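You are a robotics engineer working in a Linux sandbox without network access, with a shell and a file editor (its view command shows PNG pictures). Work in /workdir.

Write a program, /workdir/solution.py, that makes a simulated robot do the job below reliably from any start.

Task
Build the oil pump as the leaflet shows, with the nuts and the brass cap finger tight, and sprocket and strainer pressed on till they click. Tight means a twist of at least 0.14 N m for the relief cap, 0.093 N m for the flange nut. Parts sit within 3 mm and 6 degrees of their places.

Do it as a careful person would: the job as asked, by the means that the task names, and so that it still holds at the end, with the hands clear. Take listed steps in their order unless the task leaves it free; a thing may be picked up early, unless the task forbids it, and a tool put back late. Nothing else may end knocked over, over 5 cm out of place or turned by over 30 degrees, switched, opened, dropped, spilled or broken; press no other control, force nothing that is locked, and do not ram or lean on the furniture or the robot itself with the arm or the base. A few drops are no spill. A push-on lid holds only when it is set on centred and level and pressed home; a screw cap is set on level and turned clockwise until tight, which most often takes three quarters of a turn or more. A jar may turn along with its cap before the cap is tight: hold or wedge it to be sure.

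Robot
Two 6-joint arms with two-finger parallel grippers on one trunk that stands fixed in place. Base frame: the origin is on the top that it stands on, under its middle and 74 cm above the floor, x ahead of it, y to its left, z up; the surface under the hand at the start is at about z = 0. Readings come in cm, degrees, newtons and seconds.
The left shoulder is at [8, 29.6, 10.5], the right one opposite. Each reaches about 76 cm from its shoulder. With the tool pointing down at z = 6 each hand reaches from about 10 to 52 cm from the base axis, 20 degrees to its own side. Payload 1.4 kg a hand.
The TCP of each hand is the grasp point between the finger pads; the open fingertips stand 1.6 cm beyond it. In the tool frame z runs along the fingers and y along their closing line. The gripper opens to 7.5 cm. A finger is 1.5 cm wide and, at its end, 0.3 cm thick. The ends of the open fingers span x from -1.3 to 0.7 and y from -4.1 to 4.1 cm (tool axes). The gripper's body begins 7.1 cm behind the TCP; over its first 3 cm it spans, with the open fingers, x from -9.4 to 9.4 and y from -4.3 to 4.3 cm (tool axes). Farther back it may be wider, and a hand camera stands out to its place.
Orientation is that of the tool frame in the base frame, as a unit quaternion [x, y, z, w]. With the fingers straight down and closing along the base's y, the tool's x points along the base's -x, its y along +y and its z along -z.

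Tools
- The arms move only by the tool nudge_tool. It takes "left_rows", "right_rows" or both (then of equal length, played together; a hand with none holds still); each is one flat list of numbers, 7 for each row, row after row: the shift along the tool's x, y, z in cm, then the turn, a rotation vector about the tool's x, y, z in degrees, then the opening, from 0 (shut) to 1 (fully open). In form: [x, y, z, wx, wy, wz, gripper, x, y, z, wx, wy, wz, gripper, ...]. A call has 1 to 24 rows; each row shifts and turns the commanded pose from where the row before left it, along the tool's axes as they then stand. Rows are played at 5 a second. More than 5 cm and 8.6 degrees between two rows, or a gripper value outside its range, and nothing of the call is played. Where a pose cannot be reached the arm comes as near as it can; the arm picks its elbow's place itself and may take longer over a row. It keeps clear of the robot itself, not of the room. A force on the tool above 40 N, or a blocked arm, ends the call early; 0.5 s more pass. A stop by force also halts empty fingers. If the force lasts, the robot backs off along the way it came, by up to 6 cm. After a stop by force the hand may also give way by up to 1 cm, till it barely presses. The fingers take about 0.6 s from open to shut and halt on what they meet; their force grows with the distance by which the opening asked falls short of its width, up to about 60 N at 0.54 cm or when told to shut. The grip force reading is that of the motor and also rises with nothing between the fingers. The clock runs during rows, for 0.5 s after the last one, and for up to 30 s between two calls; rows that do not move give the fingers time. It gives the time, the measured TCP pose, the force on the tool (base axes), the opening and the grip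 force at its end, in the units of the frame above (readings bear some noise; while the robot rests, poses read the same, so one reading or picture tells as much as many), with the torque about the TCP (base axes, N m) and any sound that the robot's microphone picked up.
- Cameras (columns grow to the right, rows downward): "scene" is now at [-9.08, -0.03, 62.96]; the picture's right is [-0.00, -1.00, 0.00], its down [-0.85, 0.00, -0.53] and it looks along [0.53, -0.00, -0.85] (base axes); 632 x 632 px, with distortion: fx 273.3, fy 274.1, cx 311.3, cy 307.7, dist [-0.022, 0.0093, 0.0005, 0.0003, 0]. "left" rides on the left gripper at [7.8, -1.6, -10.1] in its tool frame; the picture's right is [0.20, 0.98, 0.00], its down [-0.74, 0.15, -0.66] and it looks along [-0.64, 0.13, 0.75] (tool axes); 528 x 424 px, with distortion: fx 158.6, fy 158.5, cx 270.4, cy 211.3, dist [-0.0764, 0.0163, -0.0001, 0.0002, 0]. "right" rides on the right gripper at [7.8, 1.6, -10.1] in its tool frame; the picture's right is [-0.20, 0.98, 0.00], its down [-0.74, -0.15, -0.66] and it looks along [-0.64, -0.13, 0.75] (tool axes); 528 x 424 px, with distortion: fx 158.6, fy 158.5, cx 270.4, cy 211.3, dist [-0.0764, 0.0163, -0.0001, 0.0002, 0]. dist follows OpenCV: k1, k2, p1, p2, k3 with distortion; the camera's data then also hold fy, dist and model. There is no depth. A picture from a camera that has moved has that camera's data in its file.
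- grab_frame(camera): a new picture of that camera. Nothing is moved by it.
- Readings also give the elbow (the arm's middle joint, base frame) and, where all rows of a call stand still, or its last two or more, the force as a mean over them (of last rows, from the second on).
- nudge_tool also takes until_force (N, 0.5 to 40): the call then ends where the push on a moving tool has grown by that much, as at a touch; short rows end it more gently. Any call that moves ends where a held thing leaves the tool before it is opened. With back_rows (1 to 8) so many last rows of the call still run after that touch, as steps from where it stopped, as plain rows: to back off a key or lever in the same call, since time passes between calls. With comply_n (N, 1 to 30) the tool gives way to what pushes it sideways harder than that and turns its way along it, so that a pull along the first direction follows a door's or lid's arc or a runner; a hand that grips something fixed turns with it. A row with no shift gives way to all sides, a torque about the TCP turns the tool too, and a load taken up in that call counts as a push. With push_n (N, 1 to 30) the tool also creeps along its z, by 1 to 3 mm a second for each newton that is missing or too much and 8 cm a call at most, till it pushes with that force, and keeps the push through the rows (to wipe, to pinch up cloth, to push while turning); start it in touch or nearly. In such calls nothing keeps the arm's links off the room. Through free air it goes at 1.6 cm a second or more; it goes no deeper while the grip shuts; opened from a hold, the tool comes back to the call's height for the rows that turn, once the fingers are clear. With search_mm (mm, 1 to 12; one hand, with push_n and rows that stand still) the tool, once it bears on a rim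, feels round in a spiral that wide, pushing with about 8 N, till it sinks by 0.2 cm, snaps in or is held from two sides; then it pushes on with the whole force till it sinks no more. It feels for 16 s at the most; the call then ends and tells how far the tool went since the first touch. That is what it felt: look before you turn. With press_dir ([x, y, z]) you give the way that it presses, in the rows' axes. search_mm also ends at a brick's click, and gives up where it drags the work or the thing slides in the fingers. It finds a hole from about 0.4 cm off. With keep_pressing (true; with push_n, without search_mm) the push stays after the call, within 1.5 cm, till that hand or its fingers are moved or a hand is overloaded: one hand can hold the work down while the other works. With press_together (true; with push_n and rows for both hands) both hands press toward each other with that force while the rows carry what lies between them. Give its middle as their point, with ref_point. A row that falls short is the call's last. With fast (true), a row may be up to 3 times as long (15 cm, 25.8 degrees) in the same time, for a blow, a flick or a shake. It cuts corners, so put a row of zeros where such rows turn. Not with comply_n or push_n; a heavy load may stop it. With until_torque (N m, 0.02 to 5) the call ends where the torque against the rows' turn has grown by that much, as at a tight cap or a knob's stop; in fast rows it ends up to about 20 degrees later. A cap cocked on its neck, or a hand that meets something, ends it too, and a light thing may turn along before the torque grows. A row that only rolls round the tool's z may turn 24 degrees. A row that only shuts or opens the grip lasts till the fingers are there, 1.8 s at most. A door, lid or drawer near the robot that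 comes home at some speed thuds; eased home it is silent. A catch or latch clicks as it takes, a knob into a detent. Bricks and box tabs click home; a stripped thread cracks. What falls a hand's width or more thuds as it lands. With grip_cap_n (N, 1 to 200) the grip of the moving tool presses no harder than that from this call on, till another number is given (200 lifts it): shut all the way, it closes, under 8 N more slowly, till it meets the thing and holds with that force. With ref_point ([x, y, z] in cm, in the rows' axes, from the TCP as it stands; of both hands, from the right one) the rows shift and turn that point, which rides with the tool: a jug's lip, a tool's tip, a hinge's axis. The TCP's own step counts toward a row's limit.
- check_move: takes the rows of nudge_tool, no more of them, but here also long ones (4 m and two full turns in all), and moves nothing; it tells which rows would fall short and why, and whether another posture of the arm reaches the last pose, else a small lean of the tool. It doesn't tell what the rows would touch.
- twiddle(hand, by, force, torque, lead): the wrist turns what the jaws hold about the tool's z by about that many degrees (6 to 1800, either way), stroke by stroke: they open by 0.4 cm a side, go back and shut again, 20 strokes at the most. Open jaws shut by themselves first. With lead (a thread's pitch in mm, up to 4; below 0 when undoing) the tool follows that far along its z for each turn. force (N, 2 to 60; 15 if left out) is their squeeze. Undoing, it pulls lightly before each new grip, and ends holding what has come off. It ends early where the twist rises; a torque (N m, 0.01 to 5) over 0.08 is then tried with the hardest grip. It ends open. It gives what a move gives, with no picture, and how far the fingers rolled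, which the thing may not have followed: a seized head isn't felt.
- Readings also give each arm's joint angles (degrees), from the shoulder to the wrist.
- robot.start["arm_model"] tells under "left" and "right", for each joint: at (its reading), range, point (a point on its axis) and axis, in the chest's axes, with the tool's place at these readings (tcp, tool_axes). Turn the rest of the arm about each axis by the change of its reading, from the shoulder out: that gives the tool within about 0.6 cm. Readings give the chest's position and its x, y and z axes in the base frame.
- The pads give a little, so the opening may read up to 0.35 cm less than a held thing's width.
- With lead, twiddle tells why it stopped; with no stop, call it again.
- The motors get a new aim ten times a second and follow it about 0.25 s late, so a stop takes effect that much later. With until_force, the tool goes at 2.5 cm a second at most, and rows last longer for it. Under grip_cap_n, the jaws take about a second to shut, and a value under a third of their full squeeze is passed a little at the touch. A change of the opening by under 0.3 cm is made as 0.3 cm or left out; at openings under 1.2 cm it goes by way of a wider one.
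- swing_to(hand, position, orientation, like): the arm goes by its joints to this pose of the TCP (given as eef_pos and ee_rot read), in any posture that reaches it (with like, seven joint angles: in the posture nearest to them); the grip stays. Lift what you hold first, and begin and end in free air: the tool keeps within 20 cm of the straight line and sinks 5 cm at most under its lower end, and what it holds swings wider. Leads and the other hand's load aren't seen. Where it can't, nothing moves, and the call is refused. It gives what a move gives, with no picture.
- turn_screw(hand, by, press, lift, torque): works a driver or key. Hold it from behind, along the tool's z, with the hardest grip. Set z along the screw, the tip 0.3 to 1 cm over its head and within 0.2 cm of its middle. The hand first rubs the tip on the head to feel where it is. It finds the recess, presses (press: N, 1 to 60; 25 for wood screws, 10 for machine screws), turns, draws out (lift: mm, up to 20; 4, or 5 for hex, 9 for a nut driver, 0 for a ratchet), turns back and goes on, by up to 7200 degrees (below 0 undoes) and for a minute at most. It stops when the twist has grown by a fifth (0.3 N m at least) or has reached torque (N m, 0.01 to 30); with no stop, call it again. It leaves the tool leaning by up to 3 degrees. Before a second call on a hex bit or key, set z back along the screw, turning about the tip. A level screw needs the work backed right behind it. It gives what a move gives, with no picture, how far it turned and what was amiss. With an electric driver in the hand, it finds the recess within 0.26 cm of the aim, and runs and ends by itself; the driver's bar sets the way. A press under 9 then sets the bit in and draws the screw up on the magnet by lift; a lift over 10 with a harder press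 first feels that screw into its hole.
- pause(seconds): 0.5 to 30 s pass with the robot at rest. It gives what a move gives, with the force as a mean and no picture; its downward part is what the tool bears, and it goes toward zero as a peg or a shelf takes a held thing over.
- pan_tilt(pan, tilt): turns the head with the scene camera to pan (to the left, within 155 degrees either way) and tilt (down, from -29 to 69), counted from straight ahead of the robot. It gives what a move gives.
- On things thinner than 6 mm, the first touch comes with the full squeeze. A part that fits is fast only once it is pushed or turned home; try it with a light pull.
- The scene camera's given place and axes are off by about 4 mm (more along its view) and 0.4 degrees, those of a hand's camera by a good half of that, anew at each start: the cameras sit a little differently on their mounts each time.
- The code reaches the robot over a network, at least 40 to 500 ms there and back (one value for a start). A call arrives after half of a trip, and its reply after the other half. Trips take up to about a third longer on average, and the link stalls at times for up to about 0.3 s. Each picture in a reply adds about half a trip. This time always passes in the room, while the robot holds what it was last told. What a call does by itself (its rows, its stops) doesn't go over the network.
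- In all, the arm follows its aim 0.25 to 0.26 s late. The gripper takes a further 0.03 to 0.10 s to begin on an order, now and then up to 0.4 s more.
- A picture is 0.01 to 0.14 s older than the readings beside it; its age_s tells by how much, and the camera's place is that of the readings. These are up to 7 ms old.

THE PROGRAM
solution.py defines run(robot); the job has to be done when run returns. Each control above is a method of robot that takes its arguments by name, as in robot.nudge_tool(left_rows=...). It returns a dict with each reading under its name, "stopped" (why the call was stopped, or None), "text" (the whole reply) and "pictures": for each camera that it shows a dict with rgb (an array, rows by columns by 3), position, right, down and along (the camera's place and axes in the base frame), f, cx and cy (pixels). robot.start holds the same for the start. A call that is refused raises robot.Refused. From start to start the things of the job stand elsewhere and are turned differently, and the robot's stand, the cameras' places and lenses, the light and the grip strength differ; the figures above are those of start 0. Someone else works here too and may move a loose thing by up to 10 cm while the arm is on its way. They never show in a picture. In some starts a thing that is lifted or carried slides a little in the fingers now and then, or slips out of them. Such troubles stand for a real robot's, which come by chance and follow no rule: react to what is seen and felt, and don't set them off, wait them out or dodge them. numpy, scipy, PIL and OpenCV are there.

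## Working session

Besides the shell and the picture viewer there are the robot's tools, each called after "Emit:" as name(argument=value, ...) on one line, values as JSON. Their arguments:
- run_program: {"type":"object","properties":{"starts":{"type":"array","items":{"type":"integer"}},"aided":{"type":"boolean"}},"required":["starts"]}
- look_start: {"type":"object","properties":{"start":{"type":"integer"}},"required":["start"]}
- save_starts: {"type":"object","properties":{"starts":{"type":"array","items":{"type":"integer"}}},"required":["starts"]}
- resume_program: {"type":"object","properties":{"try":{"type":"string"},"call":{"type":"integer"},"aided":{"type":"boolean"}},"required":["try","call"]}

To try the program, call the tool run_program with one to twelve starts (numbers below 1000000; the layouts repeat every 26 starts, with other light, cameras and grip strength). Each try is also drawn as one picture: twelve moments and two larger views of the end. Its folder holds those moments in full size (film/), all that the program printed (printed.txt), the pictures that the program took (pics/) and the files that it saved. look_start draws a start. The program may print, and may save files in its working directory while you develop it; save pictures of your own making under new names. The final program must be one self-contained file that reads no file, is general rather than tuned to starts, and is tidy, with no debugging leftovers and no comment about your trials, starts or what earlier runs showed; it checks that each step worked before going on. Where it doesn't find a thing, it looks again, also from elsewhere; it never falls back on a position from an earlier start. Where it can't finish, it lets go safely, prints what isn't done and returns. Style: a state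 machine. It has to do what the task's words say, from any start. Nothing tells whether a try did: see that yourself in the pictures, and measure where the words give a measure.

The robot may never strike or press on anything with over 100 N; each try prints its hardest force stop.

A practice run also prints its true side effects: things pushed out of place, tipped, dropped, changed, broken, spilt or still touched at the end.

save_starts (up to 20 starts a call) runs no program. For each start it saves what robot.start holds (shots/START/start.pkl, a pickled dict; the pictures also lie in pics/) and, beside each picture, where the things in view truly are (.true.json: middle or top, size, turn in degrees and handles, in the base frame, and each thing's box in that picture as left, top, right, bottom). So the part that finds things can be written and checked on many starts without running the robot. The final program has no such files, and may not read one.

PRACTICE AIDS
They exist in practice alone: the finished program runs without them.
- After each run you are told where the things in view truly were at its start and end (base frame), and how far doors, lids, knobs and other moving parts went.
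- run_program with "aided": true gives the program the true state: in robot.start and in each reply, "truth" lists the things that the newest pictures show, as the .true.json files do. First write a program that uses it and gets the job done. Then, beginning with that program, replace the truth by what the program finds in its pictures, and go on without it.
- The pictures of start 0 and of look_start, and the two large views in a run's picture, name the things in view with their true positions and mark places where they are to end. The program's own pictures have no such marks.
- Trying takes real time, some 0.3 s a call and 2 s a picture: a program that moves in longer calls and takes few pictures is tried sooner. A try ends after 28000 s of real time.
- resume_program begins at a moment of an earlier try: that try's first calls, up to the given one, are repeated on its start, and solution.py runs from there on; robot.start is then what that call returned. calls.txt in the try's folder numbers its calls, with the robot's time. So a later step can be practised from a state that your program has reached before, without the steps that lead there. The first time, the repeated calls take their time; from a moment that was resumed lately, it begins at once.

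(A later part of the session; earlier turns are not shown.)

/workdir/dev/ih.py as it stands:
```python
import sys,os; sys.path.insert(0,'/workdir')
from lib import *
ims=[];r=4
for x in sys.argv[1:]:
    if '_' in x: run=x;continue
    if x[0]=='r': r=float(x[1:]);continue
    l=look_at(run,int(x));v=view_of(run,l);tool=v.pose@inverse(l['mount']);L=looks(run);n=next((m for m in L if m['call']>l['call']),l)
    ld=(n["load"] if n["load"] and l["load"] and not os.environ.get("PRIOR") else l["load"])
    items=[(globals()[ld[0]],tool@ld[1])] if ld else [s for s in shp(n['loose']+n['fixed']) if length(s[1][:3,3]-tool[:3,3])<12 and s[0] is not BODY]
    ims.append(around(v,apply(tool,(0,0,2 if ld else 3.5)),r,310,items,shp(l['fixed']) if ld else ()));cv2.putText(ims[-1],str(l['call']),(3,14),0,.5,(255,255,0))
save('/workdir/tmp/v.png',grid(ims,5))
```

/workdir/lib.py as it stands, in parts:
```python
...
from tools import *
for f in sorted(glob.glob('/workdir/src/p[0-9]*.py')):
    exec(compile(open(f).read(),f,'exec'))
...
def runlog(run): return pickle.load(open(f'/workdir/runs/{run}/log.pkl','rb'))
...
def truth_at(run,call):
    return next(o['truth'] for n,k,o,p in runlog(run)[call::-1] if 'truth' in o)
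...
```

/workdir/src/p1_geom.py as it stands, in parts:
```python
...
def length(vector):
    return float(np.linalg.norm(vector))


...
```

Emit:
run_program(starts=[78,81,89,91,83,84,86,87,88,90,93,94], aided=true)

```text
start 78: the program ran to its end; ended at 1431 s after 1203 calls; force stops 0; side effects: none; picture: runs/026_start78/film.png
truly, at the start (base frame, cm): long shaft gear middle [14.6, 24.0, 3.7], turned -78.0 degrees; short shaft gear middle [13.3, 7.3, 2.4], turned -135.0 degrees; pump cover middle [37.5, 17.2, 1.1], turned 117.0 degrees; relief piston middle [69.6, -10.8, 2.1], turned -21.0 degrees; relief spring middle [55.5, 1.4, 1.3], turned 81.0 degrees; flange nut middle [58.2, -31.9, 0.6], turned -19.0 degrees; flange nut middle [51.7, 4.5, 0.6], turned -164.0 degrees; flange nut middle [30.1, -27.9, 0.6], turned 170.0 degrees; relief cap middle [39.0, -36.0, 1.5], turned 34.0 degrees; drive sprocket middle [23.9, -20.0, 0.7], turned -66.0 degrees; oil strainer middle [30.6, -14.5, 1.6], turned -6.0 degrees; leaflet middle [61.4, 18.6, 13.3], turned -45.0 degrees
truly, at the end (base frame, cm): long shaft gear middle [37.0, -3.1, 4.9], turned -106.0 degrees; pump cover middle [37.4, -3.5, 5.9], turned -45.0 degrees; relief spring middle [39.6, -9.0, 6.1], turned 66.0 degrees; flange nut middle [34.5, -0.6, 6.2], turned 36.0 degrees; flange nut middle [37.4, -8.4, 6.2], turned -164.0 degrees; flange nut middle [42.4, -3.5, 6.2], turned -167.0 degrees; relief cap middle [43.3, -9.3, 6.3], turned 67.0 degrees; drive sprocket middle [37.0, -3.1, 7.8], turned -39.0 degrees; oil strainer middle [40.7, 1.7, 7.0], turned -120.0 degrees; leaflet middle [61.4, 18.6, 13.3], turned -45.0 degrees; white grease can middle [18.4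, 63.6, 9.7], turned -44.0 degrees
The pump is built.

start 81: the program ran to its end; ended at 969 s after 603 calls; force stops 0; side effects: op nut2 is still touched; picture: runs/026_start81/film.png
truly, at the start (base frame, cm): long shaft gear middle [49.3, 2.9, 3.7], turned -45.0 degrees; short shaft gear middle [27.2, 40.6, 2.4], turned -40.0 degrees; pump cover middle [26.3, 14.6, 1.1], turned 173.0 degrees; relief piston middle [17.2, 7.4, 2.1], turned -85.0 degrees; relief spring middle [43.9, 1.8, 1.3], turned 49.0 degrees; flange nut middle [52.4, -37.7, 0.6], turned 74.0 degrees; flange nut middle [48.5, -3.6, 0.6], turned 26.0 degrees; flange nut middle [2.6, -16.7, 0.6], turned 14.0 degrees; relief cap middle [32.5, -16.2, 1.5], turned 160.0 degrees; drive sprocket middle [12.9, 19.8, 0.7], turned -69.0 degrees; oil strainer middle [24.9, -8.4, 2.0], turned 20.0 degrees; leaflet middle [64.0, -1.2, 13.3], turned -89.0 degrees; engine oil bottle middle [68.0, -60.0, 10.2], turned -89.0 degrees; white grease can middle [68.0, 62.0, 9.7], turned -89.0 degrees; white grease can cap middle [68.0, 62.0, 18.7], turned -89.0 degrees
truly, at the end (base frame, cm): long shaft gear middle [34.0, 1.6, 4.9], turned -51.0 degrees; short shaft gear middle [34.0, -1.6, 3.6], turned -110.0 degrees; pump cover middle [33.9, 1.0, 5.9], turned -90.0 degrees; relief piston middle [17.2, 7.4, 2.1], turned -85.0 degrees; relief spring middle [43.9, 1.8, 1.3], turned 49.0 degrees; flange nut middle [37.5, -2.4, 6.2], turned 93.0 degrees; flange nut middle [34.0, 5.2, 6.2], turned 46.0 degrees; flange nut middle [2.7, -16.9, 12.3], turned 14.0 degrees; relief cap middle [32.5, -16.2, 1.5], turned 160.0 degrees; drive sprocket middle [12.9, 19.8, 0.7], turned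 -69.0 degrees; oil strainer middle [24.9, -8.4, 2.0], turned 20.0 degrees
Setback in TAKE: a move of the right arm fell short
Setback in TAKE: a move of the right arm fell short
Setback in TAKE: a move of the right arm fell short
Setback in TAKE: a move of the right arm fell short
Setback in TAKE: a move of the right arm fell short
Setback in TAKE: a move of the right arm fell short
Setback in TAKE: a move of the right arm fell short
Setback in TAKE: a move of the right arm fell short
Setback in SET_IN: the right arm has no free way
Setback in SET_DOWN: the right arm has no free way
Setback in SET_DOWN: the right arm has no free way
Setback in SET_DOWN: the right arm has no free way
Setback in SET_DOWN: the right arm has no free way
Setback in SET_DOWN: the right arm has no free way
Setback in SET_DOWN: the right arm has no free way
Setback in SET_DOWN: the right arm has no free way
Setback in SET_DOWN: the right arm has no free way
Setback in SET_DOWN: the right arm has no free way
Not done: flange nut, relief piston, relief spring, relief cap, drive sprocket, oil strainer

start 89: the program ran to its end; ended at 1784 s after 1262 calls; force stops 0; side effects: none; picture: runs/026_start89/film.png
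truly, at the start (base frame, cm): long shaft gear middle [38.3, 41.8, 3.7], turned 145.0 degrees; short shaft gear middle [26.3, 51.1, 2.4], turned -134.0 degrees; pump cover middle [7.6, 52.8, 1.1], turned -110.0 degrees; relief piston middle [20.0, 17.7, 2.1], turned -122.0 degrees; relief spring middle [23.8, 16.6, 1.3], turned -111.0 degrees; flange nut middle [38.7, 34.9, 0.6], turned -51.0 degrees; flange nut middle [7.2, 14.1, 0.6], turned -167.0 degrees; flange nut middle [42.7, 23.0, 0.6], turned -110.0 degrees; relief cap middle [33.5, 24.5, 1.5], turned -145.0 degrees; drive sprocket middle [37.1, 55.4, 0.7], turned 45.0 degrees; oil strainer middle [6.4, 76.4, 1.6], turned 116.0 degrees; engine oil bottle middle [58.0, -20.0, 10.2], turned -89.0 degrees; leaflet middle [53.3, 48.4, 13.3], turned -88.0 degrees
truly, at the end (base frame, cm): long shaft gear middle [24.0, 41.6, 4.9], turned 168.0 degrees; short shaft gear middle [24.0, 38.4, 3.6], turned -149.0 degrees; pump cover middle [24.0, 41.1, 5.9], turned -90.0 degrees; relief piston middle [23.9, 35.2, 5.5], turned 72.0 degrees; flange nut middle [24.0, 45.2, 6.2], turned 37.0 degrees; flange nut middle [20.5, 37.6, 6.2], turned -101.0 degrees; flange nut middle [27.5, 37.6, 6.2], turned -59.0 degrees; relief cap middle [24.0, 32.8, 6.3], turned -105.0 degrees; drive sprocket middle [24.0, 41.6, 7.8], turned 51.0 degrees; oil strainer middle [30.0, 42.4, 7.0], turned -71.0 degrees; leaflet middle [53.3, 48.4, 13.3], turned -88.0 degrees; engine oil bottle middle [58.0, -20.0, 10.2], turned -89.0 degrees
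Setback in SCREW: the relief cap is not on its thread
Setback in SCREW: the relief cap is not on its thread
Setback in SCREW: the relief cap is not on its thread
Setback in PRESS: a move of the left arm fell short
The pump is built.

start 91: the program ran to its end; ended at 1540 s after 733 calls; force stops 0; side effects: none; picture: runs/026_start91/film.png
truly, at the start (base frame, cm): long shaft gear middle [24.5, 80.4, 3.7], turned 78.0 degrees; pump cover middle [10.9, 49.8, 1.1], turned 39.0 degrees; relief piston middle [4.7, 16.4, 2.1], turned 151.0 degrees; relief spring middle [16.2, 13.7, 1.3], turned 177.0 degrees; flange nut middle [17.9, 29.1, 0.6], turned 14.0 degrees; flange nut middle [26.2, 14.2, 0.6], turned 108.0 degrees; flange nut middle [24.9, 6.0, 0.6], turned 101.0 degrees; relief cap middle [20.1, 0.5, 1.5], turned -42.0 degrees; drive sprocket middle [21.9, 69.6, 0.7], turned -104.0 degrees; oil strainer middle [9.2, 64.2, 1.6], turned 35.0 degrees; leaflet middle [49.8, 50.4, 13.3], turned -77.0 degrees; engine oil bottle middle [63.0, -20.0, 10.2], turned -89.0 degrees
truly, at the end (base frame, cm): long shaft gear middle [29.0, 41.6, 4.9], turned 36.0 degrees; pump cover middle [29.0, 41.0, 5.9], turned -90.0 degrees; relief piston middle [4.7, 16.4, 2.1], turned 151.0 degrees; relief spring middle [16.2, 13.7, 1.3], turned 177.0 degrees; flange nut middle [17.9, 29.1, 0.6], turned 14.0 degrees; flange nut middle [32.5, 37.6, 6.2], turned 136.0 degrees; flange nut middle [29.0, 45.2, 6.2], turned -144.0 degrees; relief cap middle [20.1, 0.5, 1.5], turned -42.0 degrees; leaflet middle [49.8, 50.4, 13.3], turned -77.0 degrees; engine oil bottle middle [63.0, -20.0, 10.2], turned -89.0 degrees
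Setback in INSPECT: there is no flange nut to be gripped where it was seen
Setback in INSPECT: there is no flange nut to be gripped where it was seen
Setback in INSPECT: there is no flange nut to be gripped where it was seen
Setback in INSPECT: there is no flange nut to be gripped where it was seen
Setback in INSPECT: there is no flange nut to be gripped where it was seen
Setback in INSPECT: there is no flange nut to be gripped where it was seen
Setback in INSPECT: there is no flange nut to be gripped where it was seen
Setback in INSPECT: there is no flange nut to be gripped where it was seen
Setback in INSPECT: there is no flange nut to be gripped where it was seen
Setback in INSPECT: there is no flange nut to be gripped where it was seen
Setback in INSPECT: there is no flange nut to be gripped where it was seen
Setback in INSPECT: there is no flange nut to be gripped where it was seen
Setback in INSPECT: there is no flange nut to be gripped where it was seen
Setback in INSPECT: there is no flange nut to be gripped where it was seen
Not done: flange nut, relief piston, relief spring, relief cap, drive sprocket, oil strainer

start 83: the program ran to its end; ended at 1757 s after 1216 calls; force stops 0; side effects: none; picture: runs/026_start83/film.png
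truly, at the start (base frame, cm): long shaft gear middle [24.0, 29.6, 3.7], turned -173.0 degrees; short shaft gear middle [34.3, 22.9, 2.4], turned -34.0 degrees; pump cover middle [17.2, -3.8, 1.1], turned -3.0 degrees; relief piston middle [38.8, -9.6, 2.1], turned 21.0 degrees; relief spring middle [31.5, -39.0, 1.3], turned 174.0 degrees; flange nut middle [26.3, -12.6, 0.6], turned -72.0 degrees; flange nut middle [20.4, -16.5, 0.6], turned -150.0 degrees; flange nut middle [20.4, -23.5, 0.6], turned 163.0 degrees; relief cap middle [21.9, -29.7, 1.5], turned 11.0 degrees; drive sprocket middle [32.1, 37.6, 0.7], turned 127.0 degrees; oil strainer middle [49.3, 26.2, 1.6], turned -147.0 degrees; leaflet middle [70.1, 6.9, 13.3], turned -87.0 degrees; engine oil bottle middle [73.0, -55.0, 10.2], turned -89.0 degrees
truly, at the end (base frame, cm): long shaft gear middle [39.0, 6.6, 4.9], turned 129.0 degrees; pump cover middle [38.9, 6.1, 5.9], turned -90.0 degrees; flange nut middle [42.5, 2.6, 6.2], turned -39.0 degrees; flange nut middle [39.0, 10.2, 6.2], turned -98.0 degrees; flange nut middle [35.5, 2.6, 6.2], turned -134.0 degrees; relief cap middle [39.0, -2.2, 6.3], turned 105.0 degrees; drive sprocket middle [39.0, 6.6, 7.8], turned 74.0 degrees; oil strainer middle [45.0, 7.4, 7.0], turned -94.0 degrees
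Setback in TAKE: the pump cover is no longer where it was seen
Setback in SET_IN: the flange nut does not go in
The pump is built.

start 84: the program ran to its end; ended at 1228 s after 1007 calls; force stops 0; side effects: none; picture: runs/026_start84/film.png
truly, at the start (base frame, cm): long shaft gear middle [30.1, 34.1, 3.7], turned -143.0 degrees; short shaft gear middle [40.3, 10.0, 2.4], turned 151.0 degrees; pump cover middle [28.6, 12.8, 1.1], turned -113.0 degrees; relief piston middle [48.2, -38.5, 2.1], turned -7.0 degrees; relief spring middle [21.1, -17.7, 1.3], turned 42.0 degrees; flange nut middle [27.0, -8.5, 0.6], turned 60.0 degrees; flange nut middle [29.4, -16.4, 0.6], turned -111.0 degrees; flange nut middle [26.2, -1.2, 0.6], turned -133.0 degrees; relief cap middle [47.9, -21.4, 1.5], turned -79.0 degrees; drive sprocket middle [52.2, 17.2, 0.7], turned -87.0 degrees; oil strainer middle [52.5, -1.6, 1.6], turned 178.0 degrees; leaflet middle [70.1, -1.1, 13.3], turned -91.0 degrees; white grease can middle [73.0, 57.0, 9.7], turned -89.0 degrees; white grease can cap middle [73.0, 57.0, 18.7], turned -89.0 degrees
truly, at the end (base frame, cm): long shaft gear middle [39.0, -3.4, 4.9], turned 150.0 degrees; pump cover middle [39.0, -4.0, 5.9], turned -90.0 degrees; flange nut middle [39.0, 0.2, 6.2], turned 81.0 degrees; flange nut middle [35.5, -7.4, 6.2], turned -103.0 degrees; flange nut middle [42.5, -7.4, 6.2], turned -151.0 degrees; relief cap middle [39.0, -12.2, 6.3], turned -90.0 degrees; drive sprocket middle [39.0, -3.4, 7.8], turned -120.0 degrees; oil strainer middle [45.0, -2.6, 7.0], turned -41.0 degrees
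Setback in SET_IN: stopped in row 1 (left hand): the held thing left the tool; the commanded pose is now the measured one
Setback in SET_DOWN: stopped in row 5 (left hand): the held thing left the tool; the commanded pose is now the measured one
The pump is built.

start 86: the program ran to its end; ended at 1833 s after 1196 calls; force stops 0; side effects: none; picture: runs/026_start86/film.png
truly, at the start (base frame, cm): long shaft gear middle [51.7, 39.9, 3.7], turned 145.0 degrees; short shaft gear middle [52.9, 25.7, 2.4], turned 27.0 degrees; pump cover middle [26.6, 7.8, 1.1], turned -131.0 degrees; relief piston middle [51.1, 6.1, 2.1], turned -69.0 degrees; relief spring middle [21.4, -20.6, 1.3], turned 13.0 degrees; flange nut middle [30.9, -8.8, 0.6], turned 29.0 degrees; flange nut middle [23.2, -9.1, 0.6], turned 111.0 degrees; flange nut middle [38.0, -18.4, 0.6], turned -159.0 degrees; relief cap middle [21.6, -28.3, 1.5], turned -148.0 degrees; drive sprocket middle [31.8, 26.1, 0.7], turned 77.0 degrees; oil strainer middle [41.3, 42.4, 1.6], turned 126.0 degrees; leaflet middle [69.7, -3.0, 13.3], turned -87.0 degrees; engine oil bottle middle [73.0, -55.0, 10.2], turned -89.0 degrees
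truly, at the end (base frame, cm): long shaft gear middle [39.0, 6.6, 4.9], turned 83.0 degrees; pump cover middle [39.0, 6.0, 5.9], turned -90.0 degrees; flange nut middle [35.5, 2.6, 6.2], turned 16.0 degrees; flange nut middle [39.0, 10.2, 6.2], turned 156.0 degrees; flange nut middle [42.5, 2.6, 6.2], turned -133.0 degrees; relief cap middle [39.0, -2.2, 6.3], turned -89.0 degrees; drive sprocket middle [39.0, 6.6, 7.8], turned 45.0 degrees; oil strainer middle [45.0, 7.4, 7.0], turned -172.0 degrees
Setback in SET_IN: stopped in row 7 (left hand): the held thing left the tool; the commanded pose is now the measured one
The pump is built.

start 87: the program ran to its end; ended at 1363 s after 957 calls; force stops 0; side effects: none; picture: runs/026_start87/film.png
truly, at the start (base frame, cm): long shaft gear middle [27.4, -9.5, 3.7], turned 69.0 degrees; short shaft gear middle [25.7, 4.1, 2.4], turned 139.0 degrees; pump cover middle [51.6, 10.8, 1.1], turned -1.0 degrees; relief piston middle [50.8, -37.9, 2.1], turned -83.0 degrees; relief spring middle [53.8, -22.4, 1.3], turned 45.0 degrees; flange nut middle [38.7, 9.7, 0.6], turned -137.0 degrees; flange nut middle [16.5, -17.0, 0.6], turned -81.0 degrees; flange nut middle [26.6, -2.8, 0.6], turned -14.0 degrees; relief cap middle [34.0, -19.0, 1.5], turned 154.0 degrees; drive sprocket middle [26.5, 29.0, 0.7], turned -145.0 degrees; oil strainer middle [37.3, 22.2, 2.5], turned 172.0 degrees; leaflet middle [68.7, -6.5, 13.3], turned -89.0 degrees; white grease can middle [73.0, 57.0, 9.7], turned -89.0 degrees; white grease can cap middle [73.0, 57.0, 18.7], turned -89.0 degrees
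truly, at the end (base frame, cm): pump cover middle [39.0, -4.0, 5.9], turned -90.0 degrees; flange nut middle [42.5, -7.4, 6.2], turned -164.0 degrees; flange nut middle [35.5, -7.4, 6.2], turned -44.0 degrees; flange nut middle [39.0, 0.2, 6.2], turned -13.0 degrees; relief cap middle [39.0, -12.2, 6.3], turned -150.0 degrees; drive sprocket middle [39.0, -3.4, 7.8], turned 150.0 degrees; oil strainer middle [45.0, -2.6, 7.0], turned -134.0 degrees
Setback in TAKE: the short shaft gear is no longer where it was seen
Setback in INSPECT: there is no short shaft gear to be gripped where it was seen
The pump is built.

start 88: the program ran to its end; ended at 1160 s after 929 calls; force stops 0; side effects: none; picture: runs/026_start88/film.png
truly, at the start (base frame, cm): long shaft gear middle [30.6, 0.8, 3.7], turned 60.0 degrees; short shaft gear middle [35.8, 22.2, 1.8], turned 88.0 degrees; pump cover middle [27.1, 12.7, 1.1], turned -179.0 degrees; relief piston middle [48.4, -41.9, 2.1], turned -59.0 degrees; relief spring middle [41.0, -20.8, 1.3], turned 171.0 degrees; flange nut middle [29.6, -21.1, 0.6], turned 173.0 degrees; flange nut middle [50.3, -37.0, 0.6], turned 166.0 degrees; flange nut middle [47.2, -21.8, 0.6], turned 111.0 degrees; relief cap middle [22.3, -22.6, 1.5], turned 29.0 degrees; drive sprocket middle [50.0, 20.8, 0.7], turned 136.0 degrees; oil strainer middle [37.3, 37.0, 1.6], turned 105.0 degrees; leaflet middle [70.0, 1.4, 13.3], turned -86.0 degrees; white grease can middle [73.0, 57.0, 9.7], turned -89.0 degrees; white grease can cap middle [73.0, 57.0, 18.7], turned -89.0 degrees
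truly, at the end (base frame, cm): long shaft gear middle [39.0, -3.4, 4.9], turned 51.0 degrees; pump cover middle [39.0, -4.0, 5.9], turned -90.0 degrees; flange nut middle [39.0, 0.2, 6.2], turned -156.0 degrees; flange nut middle [42.5, -7.4, 6.2], turned -164.0 degrees; flange nut middle [35.5, -7.4, 6.2], turned 135.0 degrees; relief cap middle [39.0, -12.2, 6.3], turned 76.0 degrees; drive sprocket middle [39.0, -3.4, 7.8], turned 91.0 degrees; oil strainer middle [45.0, -2.6, 7.0], turned 67.0 degrees
The pump is built.

start 90: the program ran to its end; ended at 1282 s after 1091 calls; force stops 0; side effects: none; picture: runs/026_start90/film.png
truly, at the start (base frame, cm): long shaft gear middle [22.7, 36.6, 3.7], turned 77.0 degrees; short shaft gear middle [40.7, 18.1, 2.4], turned -125.0 degrees; pump cover middle [21.0, 19.6, 1.1], turned 51.0 degrees; relief piston middle [29.6, -4.9, 2.1], turned -158.0 degrees; relief spring middle [34.0, -37.9, 1.3], turned -53.0 degrees; flange nut middle [51.5, 0.8, 0.6], turned -133.0 degrees; flange nut middle [15.3, 1.6, 0.6], turned -58.0 degrees; flange nut middle [23.6, -14.2, 0.6], turned 127.0 degrees; relief cap middle [44.6, -34.5, 1.5], turned 13.0 degrees; drive sprocket middle [51.7, 25.8, 0.7], turned -80.0 degrees; oil strainer middle [21.4, -1.3, 1.6], turned -111.0 degrees; leaflet middle [68.4, -1.5, 13.3], turned -91.0 degrees; engine oil bottle middle [73.0, -55.0, 10.2], turned -89.0 degrees
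truly, at the end (base frame, cm): long shaft gear middle [39.0, 6.6, 4.9], turned 6.0 degrees; pump cover middle [39.0, 6.0, 5.9], turned -91.0 degrees; flange nut middle [35.5, 2.6, 6.2], turned -151.0 degrees; flange nut middle [42.5, 2.6, 6.2], turned -27.0 degrees; flange nut middle [39.0, 10.2, 6.2], turned 138.0 degrees; relief cap middle [39.0, -2.2, 6.3], turned 25.0 degrees; drive sprocket middle [39.0, 6.6, 7.8], turned -100.0 degrees; oil strainer middle [45.0, 7.4, 7.0], turned -160.0 degrees
The pump is built.

start 93: the program ran to its end; ended at 1288 s after 1039 calls; force stops 0; side effects: none; picture: runs/026_start93/film.png
truly, at the start (base frame, cm): long shaft gear middle [20.8, 78.0, 3.7], turned -57.0 degrees; short shaft gear middle [53.3, 53.4, 2.4], turned -136.0 degrees; pump cover middle [23.1, 44.0, 1.1], turned 77.0 degrees; relief piston middle [23.1, 15.7, 2.1], turned -15.0 degrees; relief spring middle [49.7, 15.7, 1.3], turned 106.0 degrees; flange nut middle [51.1, 11.0, 0.6], turned -179.0 degrees; flange nut middle [55.0, 26.8, 0.6], turned 9.0 degrees; flange nut middle [42.7, 19.5, 0.6], turned -46.0 degrees; relief cap middle [29.8, 5.1, 1.5], turned 158.0 degrees; drive sprocket middle [35.8, 50.4, 0.7], turned 76.0 degrees; oil strainer middle [8.9, 55.5, 1.6], turned 179.0 degrees; engine oil bottle middle [73.0, -25.0, 10.2], turned -89.0 degrees
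truly, at the end (base frame, cm): long shaft gear middle [39.0, 36.6, 4.9], turned -117.0 degrees; pump cover middle [39.0, 36.0, 5.9], turned -90.0 degrees; flange nut middle [39.0, 40.2, 6.2], turned -116.0 degrees; flange nut middle [35.5, 32.6, 6.2], turned -14.0 degrees; flange nut middle [42.5, 32.6, 6.2], turned -75.0 degrees; relief cap middle [39.0, 27.8, 6.3], turned 165.0 degrees; drive sprocket middle [39.0, 36.6, 7.8], turned 55.0 degrees; oil strainer middle [45.0, 37.4, 7.0], turned 165.0 degrees
Setback in SET_IN: the relief spring does not go in
Setback in SET_IN: stopped in row 4 (left hand): the held thing left the tool; the commanded pose is now the measured one
The pump is built.

start 94: the program ran to its end; ended at 1387 s after 978 calls; force stops 1, the hardest at 40 N; side effects: none; picture: runs/026_start94/film.png
truly, at the start (base frame, cm): long shaft gear middle [52.9, 31.4, 3.7], turned -152.0 degrees; short shaft gear middle [20.6, 20.3, 2.4], turned -13.0 degrees; pump cover middle [19.3, -5.3, 1.1], turned -146.0 degrees; relief piston middle [51.3, 0.0, 2.1], turned 177.0 degrees; relief spring middle [43.2, -19.4, 1.3], turned -116.0 degrees; flange nut middle [56.2, -38.9, 0.6], turned -115.0 degrees; flange nut middle [28.5, -20.9, 0.6], turned 90.0 degrees; flange nut middle [29.3, -16.2, 0.6], turned -84.0 degrees; relief cap middle [50.9, -24.4, 1.5], turned 52.0 degrees; drive sprocket middle [35.6, 30.8, 0.7], turned -178.0 degrees; oil strainer middle [55.4, 15.7, 1.6], turned -142.0 degrees; leaflet middle [68.6, -6.4, 13.3], turned -89.0 degrees; white grease can middle [73.0, 57.0, 9.7], turned -89.0 degrees; white grease can cap middle [73.0, 57.0, 18.7], turned -89.0 degrees
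truly, at the end (base frame, cm): long shaft gear middle [39.0, -3.4, 4.9], turned 150.0 degrees; pump cover middle [39.0, -4.0, 5.9], turned -90.0 degrees; flange nut middle [39.0, 0.2, 6.2], turned -86.0 degrees; flange nut middle [35.5, -7.4, 6.2], turned 92.0 degrees; flange nut middle [42.5, -7.4, 6.2], turned -84.0 degrees; relief cap middle [39.0, -12.2, 6.3], turned 77.0 degrees; drive sprocket middle [39.0, -3.4, 7.8], turned 135.0 degrees; oil strainer middle [45.0, -2.6, 7.0], turned -80.0 degrees
Setback in CHECK: stopped in row 4 (left hand): the force on the tool passed its limit at 40 N (the readings are from after the stop); the commanded pose is now the measured one
The pump is built.
```

```bash
cd /workdir; cat > dev/ends.py <<'E'
"""Last true place of each part, relative to the cover's, in aided runs."""
import sys; sys.path.insert(0,'/workdir')
from lib import *
for d in sorted(d for p in sys.argv[1:] for d in glob.glob(f'/workdir/runs/{p}/log.pkl')):
    run=d.split('/')[-2];last={};nuts={}
    for n,k,o,p in runlog(run):
        for t in o.get('truth',[]): last[t['name']]=t
    cap=np.array(last['relief cap']['centre']) if 'relief cap' in last else np.zeros(3);bad=[]
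    for k,z in (('long shaft gear',4.9),('short shaft gear',3.6),('pump cover',5.9),('relief piston',4.7),('relief spring',5.9),('relief cap',6.3),('drive sprocket',7.8),('oil strainer',7.0)):
        t=last.get(k)
        if not t or abs(t['centre'][2]-z)>.11 or t['tilt']>4 or ('relief' in k and length((t['centre']-cap)[:2])>.25): bad.append((k,t and (t['centre'],t['tilt'])))
    print(run,open(d.replace('log.pkl','printed.txt')).read().strip().split('\n')[-1][:20],bad if len(bad)<4 else len(bad))
E
python3 dev/ends.py '022*' '024*' '026*'; W=200 ./tr 026_start78 0 2000 "inhand|bear " | sed -n '/TAKE spring/,/SCREW cap/p' | head -60
```

```text
022_start2 The pump is built. []
022_start59 The pump is built. []
022_start70 The pump is built. []
022_start77 Not done: pump cover 6
024_start100 The pump is built. []
024_start101 The pump is built. []
024_start102 The pump is built. []
024_start78 Not done: long shaft 8
024_start79 The pump is built. []
024_start81 Not done: flange nut 5
024_start82 The pump is built. []
024_start89 Not done: oil strain []
024_start91 Not done: flange nut 5
024_start92 The pump is built. []
024_start95 The pump is built. []
024_start99 The pump is built. []
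026_start78 The pump is built. [('relief spring', ([39.6, -9.0, 6.1], 0))]
026_start81 Not done: flange nut 5
026_start83 The pump is built. []
026_start84 The pump is built. []
026_start86 The pump is built. []
026_start87 The pump is built. []
026_start88 The pump is built. []
026_start89 The pump is built. [('relief piston', ([23.9, 35.2, 5.5], 90)), ('relief spring', ([24.1, 32.8, 3.9], 0))]
026_start90 The pump is built. []
026_start91 Not done: flange nut 5
026_start93 The pump is built. []
026_start94 The pump is built. []
822 == TAKE spring
832 took [.8,.8,.8,.8,.67] 1.15 slip [-.03,0,.21]
832 == SET_IN spring
854 lowered [-.08,.17,.2] -> [.32,-.27,-2.08,-.8,-.9,.17] [1.3,-1.7,6.3,.05]
855 height 4.83 4.73 (T,[43.3,-9.4,6.3],66,3)
858 height 4.83 4.77 (T,[43.2,-9.4,6.3],66,3)
880 lowered [-.06,-.01,.39] -> [.21,-.25,-2.05,-1.69,-1.15,-.07] [2.9,-3,6,-.03]
881 height 4.85 4.76 (T,[43.1,-9.3,6.3],66,5)
884 height 4.85 4.82 (T,[43.1,-9.3,6.3],67,6)
901 lowered [-.03,-.02,.26] -> [.34,-.29,-2,-1.81,-1.43,.28] [1.3,-1.3,5.5,-.02]
902 height 4.87 4.8 (T,[43.2,-9.3,6.3],65,8)
905 height 4.85 4.85 (T,[43.1,-9.3,6.3],65,9)
923 lowered [-.02,-.02,.24] -> [.12,-.08,-2.07,-.69,-.57,.02] [-5,5.4,1.4,.06]
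924 height 4.84 4.72 (T,[43.2,-9.3,6.3],66,7)
927 height 4.85 4.81 (T,[43.1,-9.3,6.3],66,8)
942 lowered [-.07,.03,.33] -> [.05,-.07,-.21,-.53,-.54,-.06] [6,-5.6,4.3,-.04]
943 height 6.61 6.6 (T,[42.7,-8.9,8.1],65,9)
946 height 6.58 6.5 (T,[42.6,-8.8,8],65,10)
966 lowered [-.06,.06,.24] -> [.08,.01,-1.98,-.38,-.73,.12] [3.6,-3.6,6.2,-.02]
967 height 4.85 4.81 (T,[43.2,-9.3,6.3],64,8)
970 height 4.86 4.82 (T,[43.2,-9.3,6.3],64,8)
987 lowered [-.05,.1,.36] -> [.1,-.1,-.27,-1.18,-1.26,.05] [-2.5,3,1.5,-.03]
988 height 6.61 6.53 (T,[43.1,-9,8.1],64,9)
991 height 6.58 6.51 (T,[42.9,-8.9,8],64,9)
1003 lowered [-.18,.19,.14] -> [-.18,.19,.14,.4,.24,.14] [-.4,1.1,-1.6,-.07]
1004 height 6.95 6.93 (T,[42.6,-9,8.4],64,7)
1009 height 4.58 4.54 (T,[40.9,-8.1,6.1],64,2)
1009 == LET_GO spring
1012 == CHECK spring
1013 seated [.26,.24,.26,.24] None (T,[40.6,-8.4,6.1],64,0)
1016 seated [.31,.3,.31,.3] None (T,[40.6,-8.4,6.1],64,0)
1018 seated [.32,.33,.32,.33] None (T,[40.6,-8.4,6.1],64,0)
1020 seated [.47,.47,.47,.47] (84,4.25,[0,-.04,-.35,.13,-.02,-0]) (T,[40.6,-8.4,6.1],64,0)
1024 inspect [39,-37] right [(cap,[38.59,-36.77,1.43],0,.69)]
1024 grasp right lean 7.5 w 2.63 4.43 merit 5.73 q [-11,18,106,46,91,9] [29,37,67,67,89,-2] to [43,-9.99,4.83]
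1024 == TAKE cap
1034 took [.79,.79,.76,.79,.84] 2.56 slip [.17,0,.15]
1034 == SET_IN cap
1052 lowered [-.05,-.06,-.09] -> [-.13,-.09,-.37,0,-.05,-.04] [-4.3,-1.2,2.3,-.01]
1053 height 5.45 5.33 (T,[43,-9.4,7.1],89,0)
1058 thread True [(7.81,5.0),(7.58,7.4),(7.58,-1.3),(7.68,-7.9),(7.66,4.6)]
1058 == LET_GO cap
1061 == SCREW cap
```

```bash
cd /workdir && W=200 ./tr 026_start89 0 2000 "bear " | sed -n '/TAKE piston/,/SET_IN spring/p' | head -70
```

```text
633 == TAKE piston
641 took [.4,.32,.4,.4,.38] .47 slip [-.01,0,-.03]
641 == SET_IN piston
643 inhand [.27,.4,.36] .47 [.47,-.03,.59,.37,.95,-.03]
648 inhand [.16,.36,.35,.27,.32,.24,.31,.26,.26,.28,.28] .47 [-.01,-0,0,.02,-.09,-0]
657 lowered [0,-0,.23] -> [.02,.02,-.73,.04,-.29,-.05] [2.1,.4,9.6,-.03]
658 inhand [.48,.48,.49] .47 [.05,-.01,.01,.04,.36,-.01]
658 height 4.89 4.83 (T,[24.7,33,7.7],-62,2)
668 inhand [.5,.51,.51] .47 [.01,0,-0,-.01,.09,0]
668 height 4.9 4.89 (T,[24.7,33,7.7],-62,2)
670 inhand [.18,.39,.39] .47 [.31,-.01,.34,.13,.7,-.02]
678 lowered [-.01,.03,.29] -> [-.03,.08,-1.06,.04,-.46,.11] [2.5,.9,11.1,.02]
679 inhand [.44,.45,.5] .47 [-.06,-.03,0,.14,-.27,-.04]
679 height 4.54 4.51 (T,[25,33.2,7.7],-62,3)
689 inhand [.49,.52,.52] .47 [-.02,-.01,0,.03,-.05,-.01]
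689 height 4.53 4.53 (T,[25,33.2,7.7],-62,3)
692 inhand [.3,.39,.39] .47 [.12,-.03,.36,.3,.39,-.04]
700 lowered [-.01,.03,.26] -> [.02,-.04,-1.46,.17,-.99,-.02] [-.9,-.4,10.8,-.03]
701 inhand [.43,.42,.42] .47 [.02,.01,0,-.04,.1,.01]
701 height 4.16 4.11 (T,[24.9,33.1,7.7],-63,3)
711 inhand [.37,.37,.37] .47 [.01,0,0,-.04,.09,.01]
711 height 4.16 4.16 (T,[24.9,33.1,7.7],-63,3)
716 inhand [.09,.39,.4] .47 [.38,-.02,.46,.34,.63,-.06]
728 lowered [0,-.03,.34] -> [-.01,-.03,-2.74,.04,-.67,.26] [1.7,.1,10.9,.01]
729 inhand [.28,.31,.3,.4,.41,.31,.33,.13,.15,.15,.15] .47 [-.02,-0,-0,.01,-.03,-.01]
729 height 2.9 2.84 (T,[25.6,33.4,6.9],-61,4)
739 inhand [.29,.29,.28,.35,.35,.29,.29,.12,.14,.15,.14] .47 [-0,0,-0,-.01,.04,0]
739 height 2.89 2.86 (T,[25.5,33.3,6.9],-61,4)
746 inhand [.15,.19,.27,.22,.22,.19,.13,.16,.2,.19,.19] .47 [.01,-.01,.01,.07,-.05,-.02]
756 lowered [.02,-.01,.36] -> [-.03,-.06,-1.94,.04,-.71,-.14] [1.6,.4,12.6,0]
757 inhand [.23,.27,.37,.3,.33,.35,.39,.12,.12,.12,.12] .47 [.01,-.01,.01,.01,.01,-.01]
757 height 3.68 3.62 (T,[25,33.2,7.7],-63,4)
767 inhand [.23,.23,.33,.31,.32,.33,.34,.13,.13,.14,.14] .47 [-.02,-0,-0,.01,-.04,-.01]
767 height 3.68 3.66 (T,[25,33.2,7.7],-63,4)
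771 inhand [.16,.29,.28,.18,.18,.17,.17,.24,.24,.24,.23] .47 [.02,0,0,-.01,.08,0]
781 lowered [-.01,-.02,.31] -> [.02,-.02,-2.76,0,-.11,.01] [1.8,.7,12.9,-.03]
782 inhand [.24,.24,.25,.44,.44,.31,.3,.14,.17,.15,.17] .47 [.02,0,0,-.02,.12,.01]
782 height 2.86 2.8 (T,[25.8,33.4,6.9],-63,3)
792 inhand [.29,.27,.3,.38,.36,.34,.41,.25,.26,.2,.2] .47 [.04,-0,.01,-0,.09,-0]
792 height 2.78 2.77 (T,[25.9,33.4,6.9],-63,2)
792 == LET_GO piston
795 == CHECK piston
796 seated [.15,.12,.14,.14] None (T,[25.9,33.5,6.9],-63,0)
798 seated [.21,.21,.19,.19] None (T,[25.9,33.5,6.9],-63,0)
800 seated [.13,.13,.14,.14] None (T,[25.9,33.5,6.9],-63,0)
802 seated [.07,.07,.09,.09] None (T,[25.9,33.5,6.9],-63,0)
811 inspect [-9,-11] None []
822 bearings False [0,0] [0,0,0,0,0,0]
828 inspect [6,71] left [(strainer,[6.56,76.17,1.61],77,.5)]
838 bearings False [0,0] [0,0,0,0,0,0]
842 bearings False [0,0] [0,0,0,0,0,0]
848 bearings False [0,0] [0,0,0,0,0,0]
848 inspect [40,56] left [(sprocket,[37.29,55.29,.72],0,.45)]
850 bearings False [0,0] [0,0,0,0,0,0]
852 bearings False [0,0] [0,0,0,0,0,0]
854 bearings False [.65] [0,0,0,0,0,0]
860 inspect [37,55] left [(sprocket,[37.38,55.27,.71],0,.46)]
864 inspect [7,76] left [(strainer,[6.59,76.35,1.51],76,.58)]
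868 inspect [34,24] left [(cap,[33.85,24.26,1.43],0,.63)]
872 bearings False [.23,.22,.24,.23,.26] [0,0,0,0,0,0]
872 inspect [24,16] left [(spring,[24.1,16.22,1.3],0,.71)]
919 bearings False [.72] [0,0,0,0,0,0]
919 inspect [24,16] left [(spring,[24.15,16.21,1.3],0,.72)]
919 grasp left lean 0 w 1.2 3 merit 2.68 q [36,4,123,53,90,3] [-9,-9,124,64,91,2] to [24.25,32.59,4.6]
919 == TAKE spring
928 took [.75,.75,.74,.75,.72] 1.14 slip [-.03,0,-0]
928 == SET_IN spring
```

```bash
cd /workdir && python3 dev/ih.py r3.5 026_start89 635 637 && cp tmp/v.png tmp/v1.png && PRIOR=1 python3 dev/ih.py r3.5 026_start89 635 637 643 648 658 670 796 026_start78 855 1009 1013 && python3 - <<'E'
from lib import *
for c in (800,815,822,850,855,1013): print(c,[(t['name'],t['centre'],t['tilt']) for t in truth_at('026_start78',c) if 'piston' in t['name']])
E
W=200 ./tr 026_start78 780 860 | head -40
```

```text
800 [('relief piston', [43.3, -9.3, 7.7], 1)]
815 [('relief piston', [43.3, -9.3, 4.7], 0)]
822 [('relief piston', [43.3, -9.3, 4.7], 0)]
850 [('relief piston', [43.3, -9.3, 4.7], 0)]
855 [('relief piston', [43.3, -9.3, 4.7], 1)]
1013 [('relief piston', [43.3, -9.3, 4.7], 1)]
787 took [.49,.49,.49,.46,.52] .45 slip [.21,0,.06]
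787 == SET_IN piston
789 inhand [.64,.63,.64] .45 [-.01,0,-.01,0,.06,-0]
796 inhand [.61,.63,.63] .45 [0,-0,-0,.03,.07,-0]
812 lowered [.07,-.07,.44] -> [-.03,-0,-3.04,.33,-.89,-.02] [3.4,1.7,8,0]
813 inhand [.26] .45 [-.01,0,-0,-.01,-.02,0]
813 height 2.63 2.54 (T,[43.3,-9.3,4.7],1,0)
813 == LET_GO piston
816 == CHECK piston
817 seated [.59,.59,.59,.59] (54,2.59,[.01,-.01,-.01,.04,.04,-0]) (T,[43.3,-9.3,4.7],1,0)
822 inspect [55,1] left [(spring,[55.38,.6,1.29],0,.71)]
822 grasp left lean 30 w 1.2 3 merit 3.35 q [30,55,49,46,90,-1] [47,45,56,49,90,1] to [43,-9.99,4.6]
822 == TAKE spring
832 took [.8,.8,.8,.8,.67] 1.15 slip [-.03,0,.21]
832 == SET_IN spring
834 inhand [.34,.7,.7] 1.15 [.04,.03,-.46,-.09,.7,.04]
841 inhand [.73,.73,.74] 1.15 [0,.01,-.01,-.02,.03,.02]
854 lowered [-.08,.17,.2] -> [.32,-.27,-2.08,-.8,-.9,.17] [1.3,-1.7,6.3,.05]
855 inhand [.46] 1.15 [-.01,-0,-0,.01,.05,-.01]
855 height 4.83 4.73 (T,[43.3,-9.4,6.3],66,3)
856 bear 5 4.68 [2.8,-1.7,6.7,.01]
857 bear 2 4.77 [.6,-.6,1.4,-.02]
858 inhand [.45] 1.15 [0,0,0,-0,.04,0]
858 height 4.83 4.77 (T,[43.2,-9.4,6.3],66,3)
```

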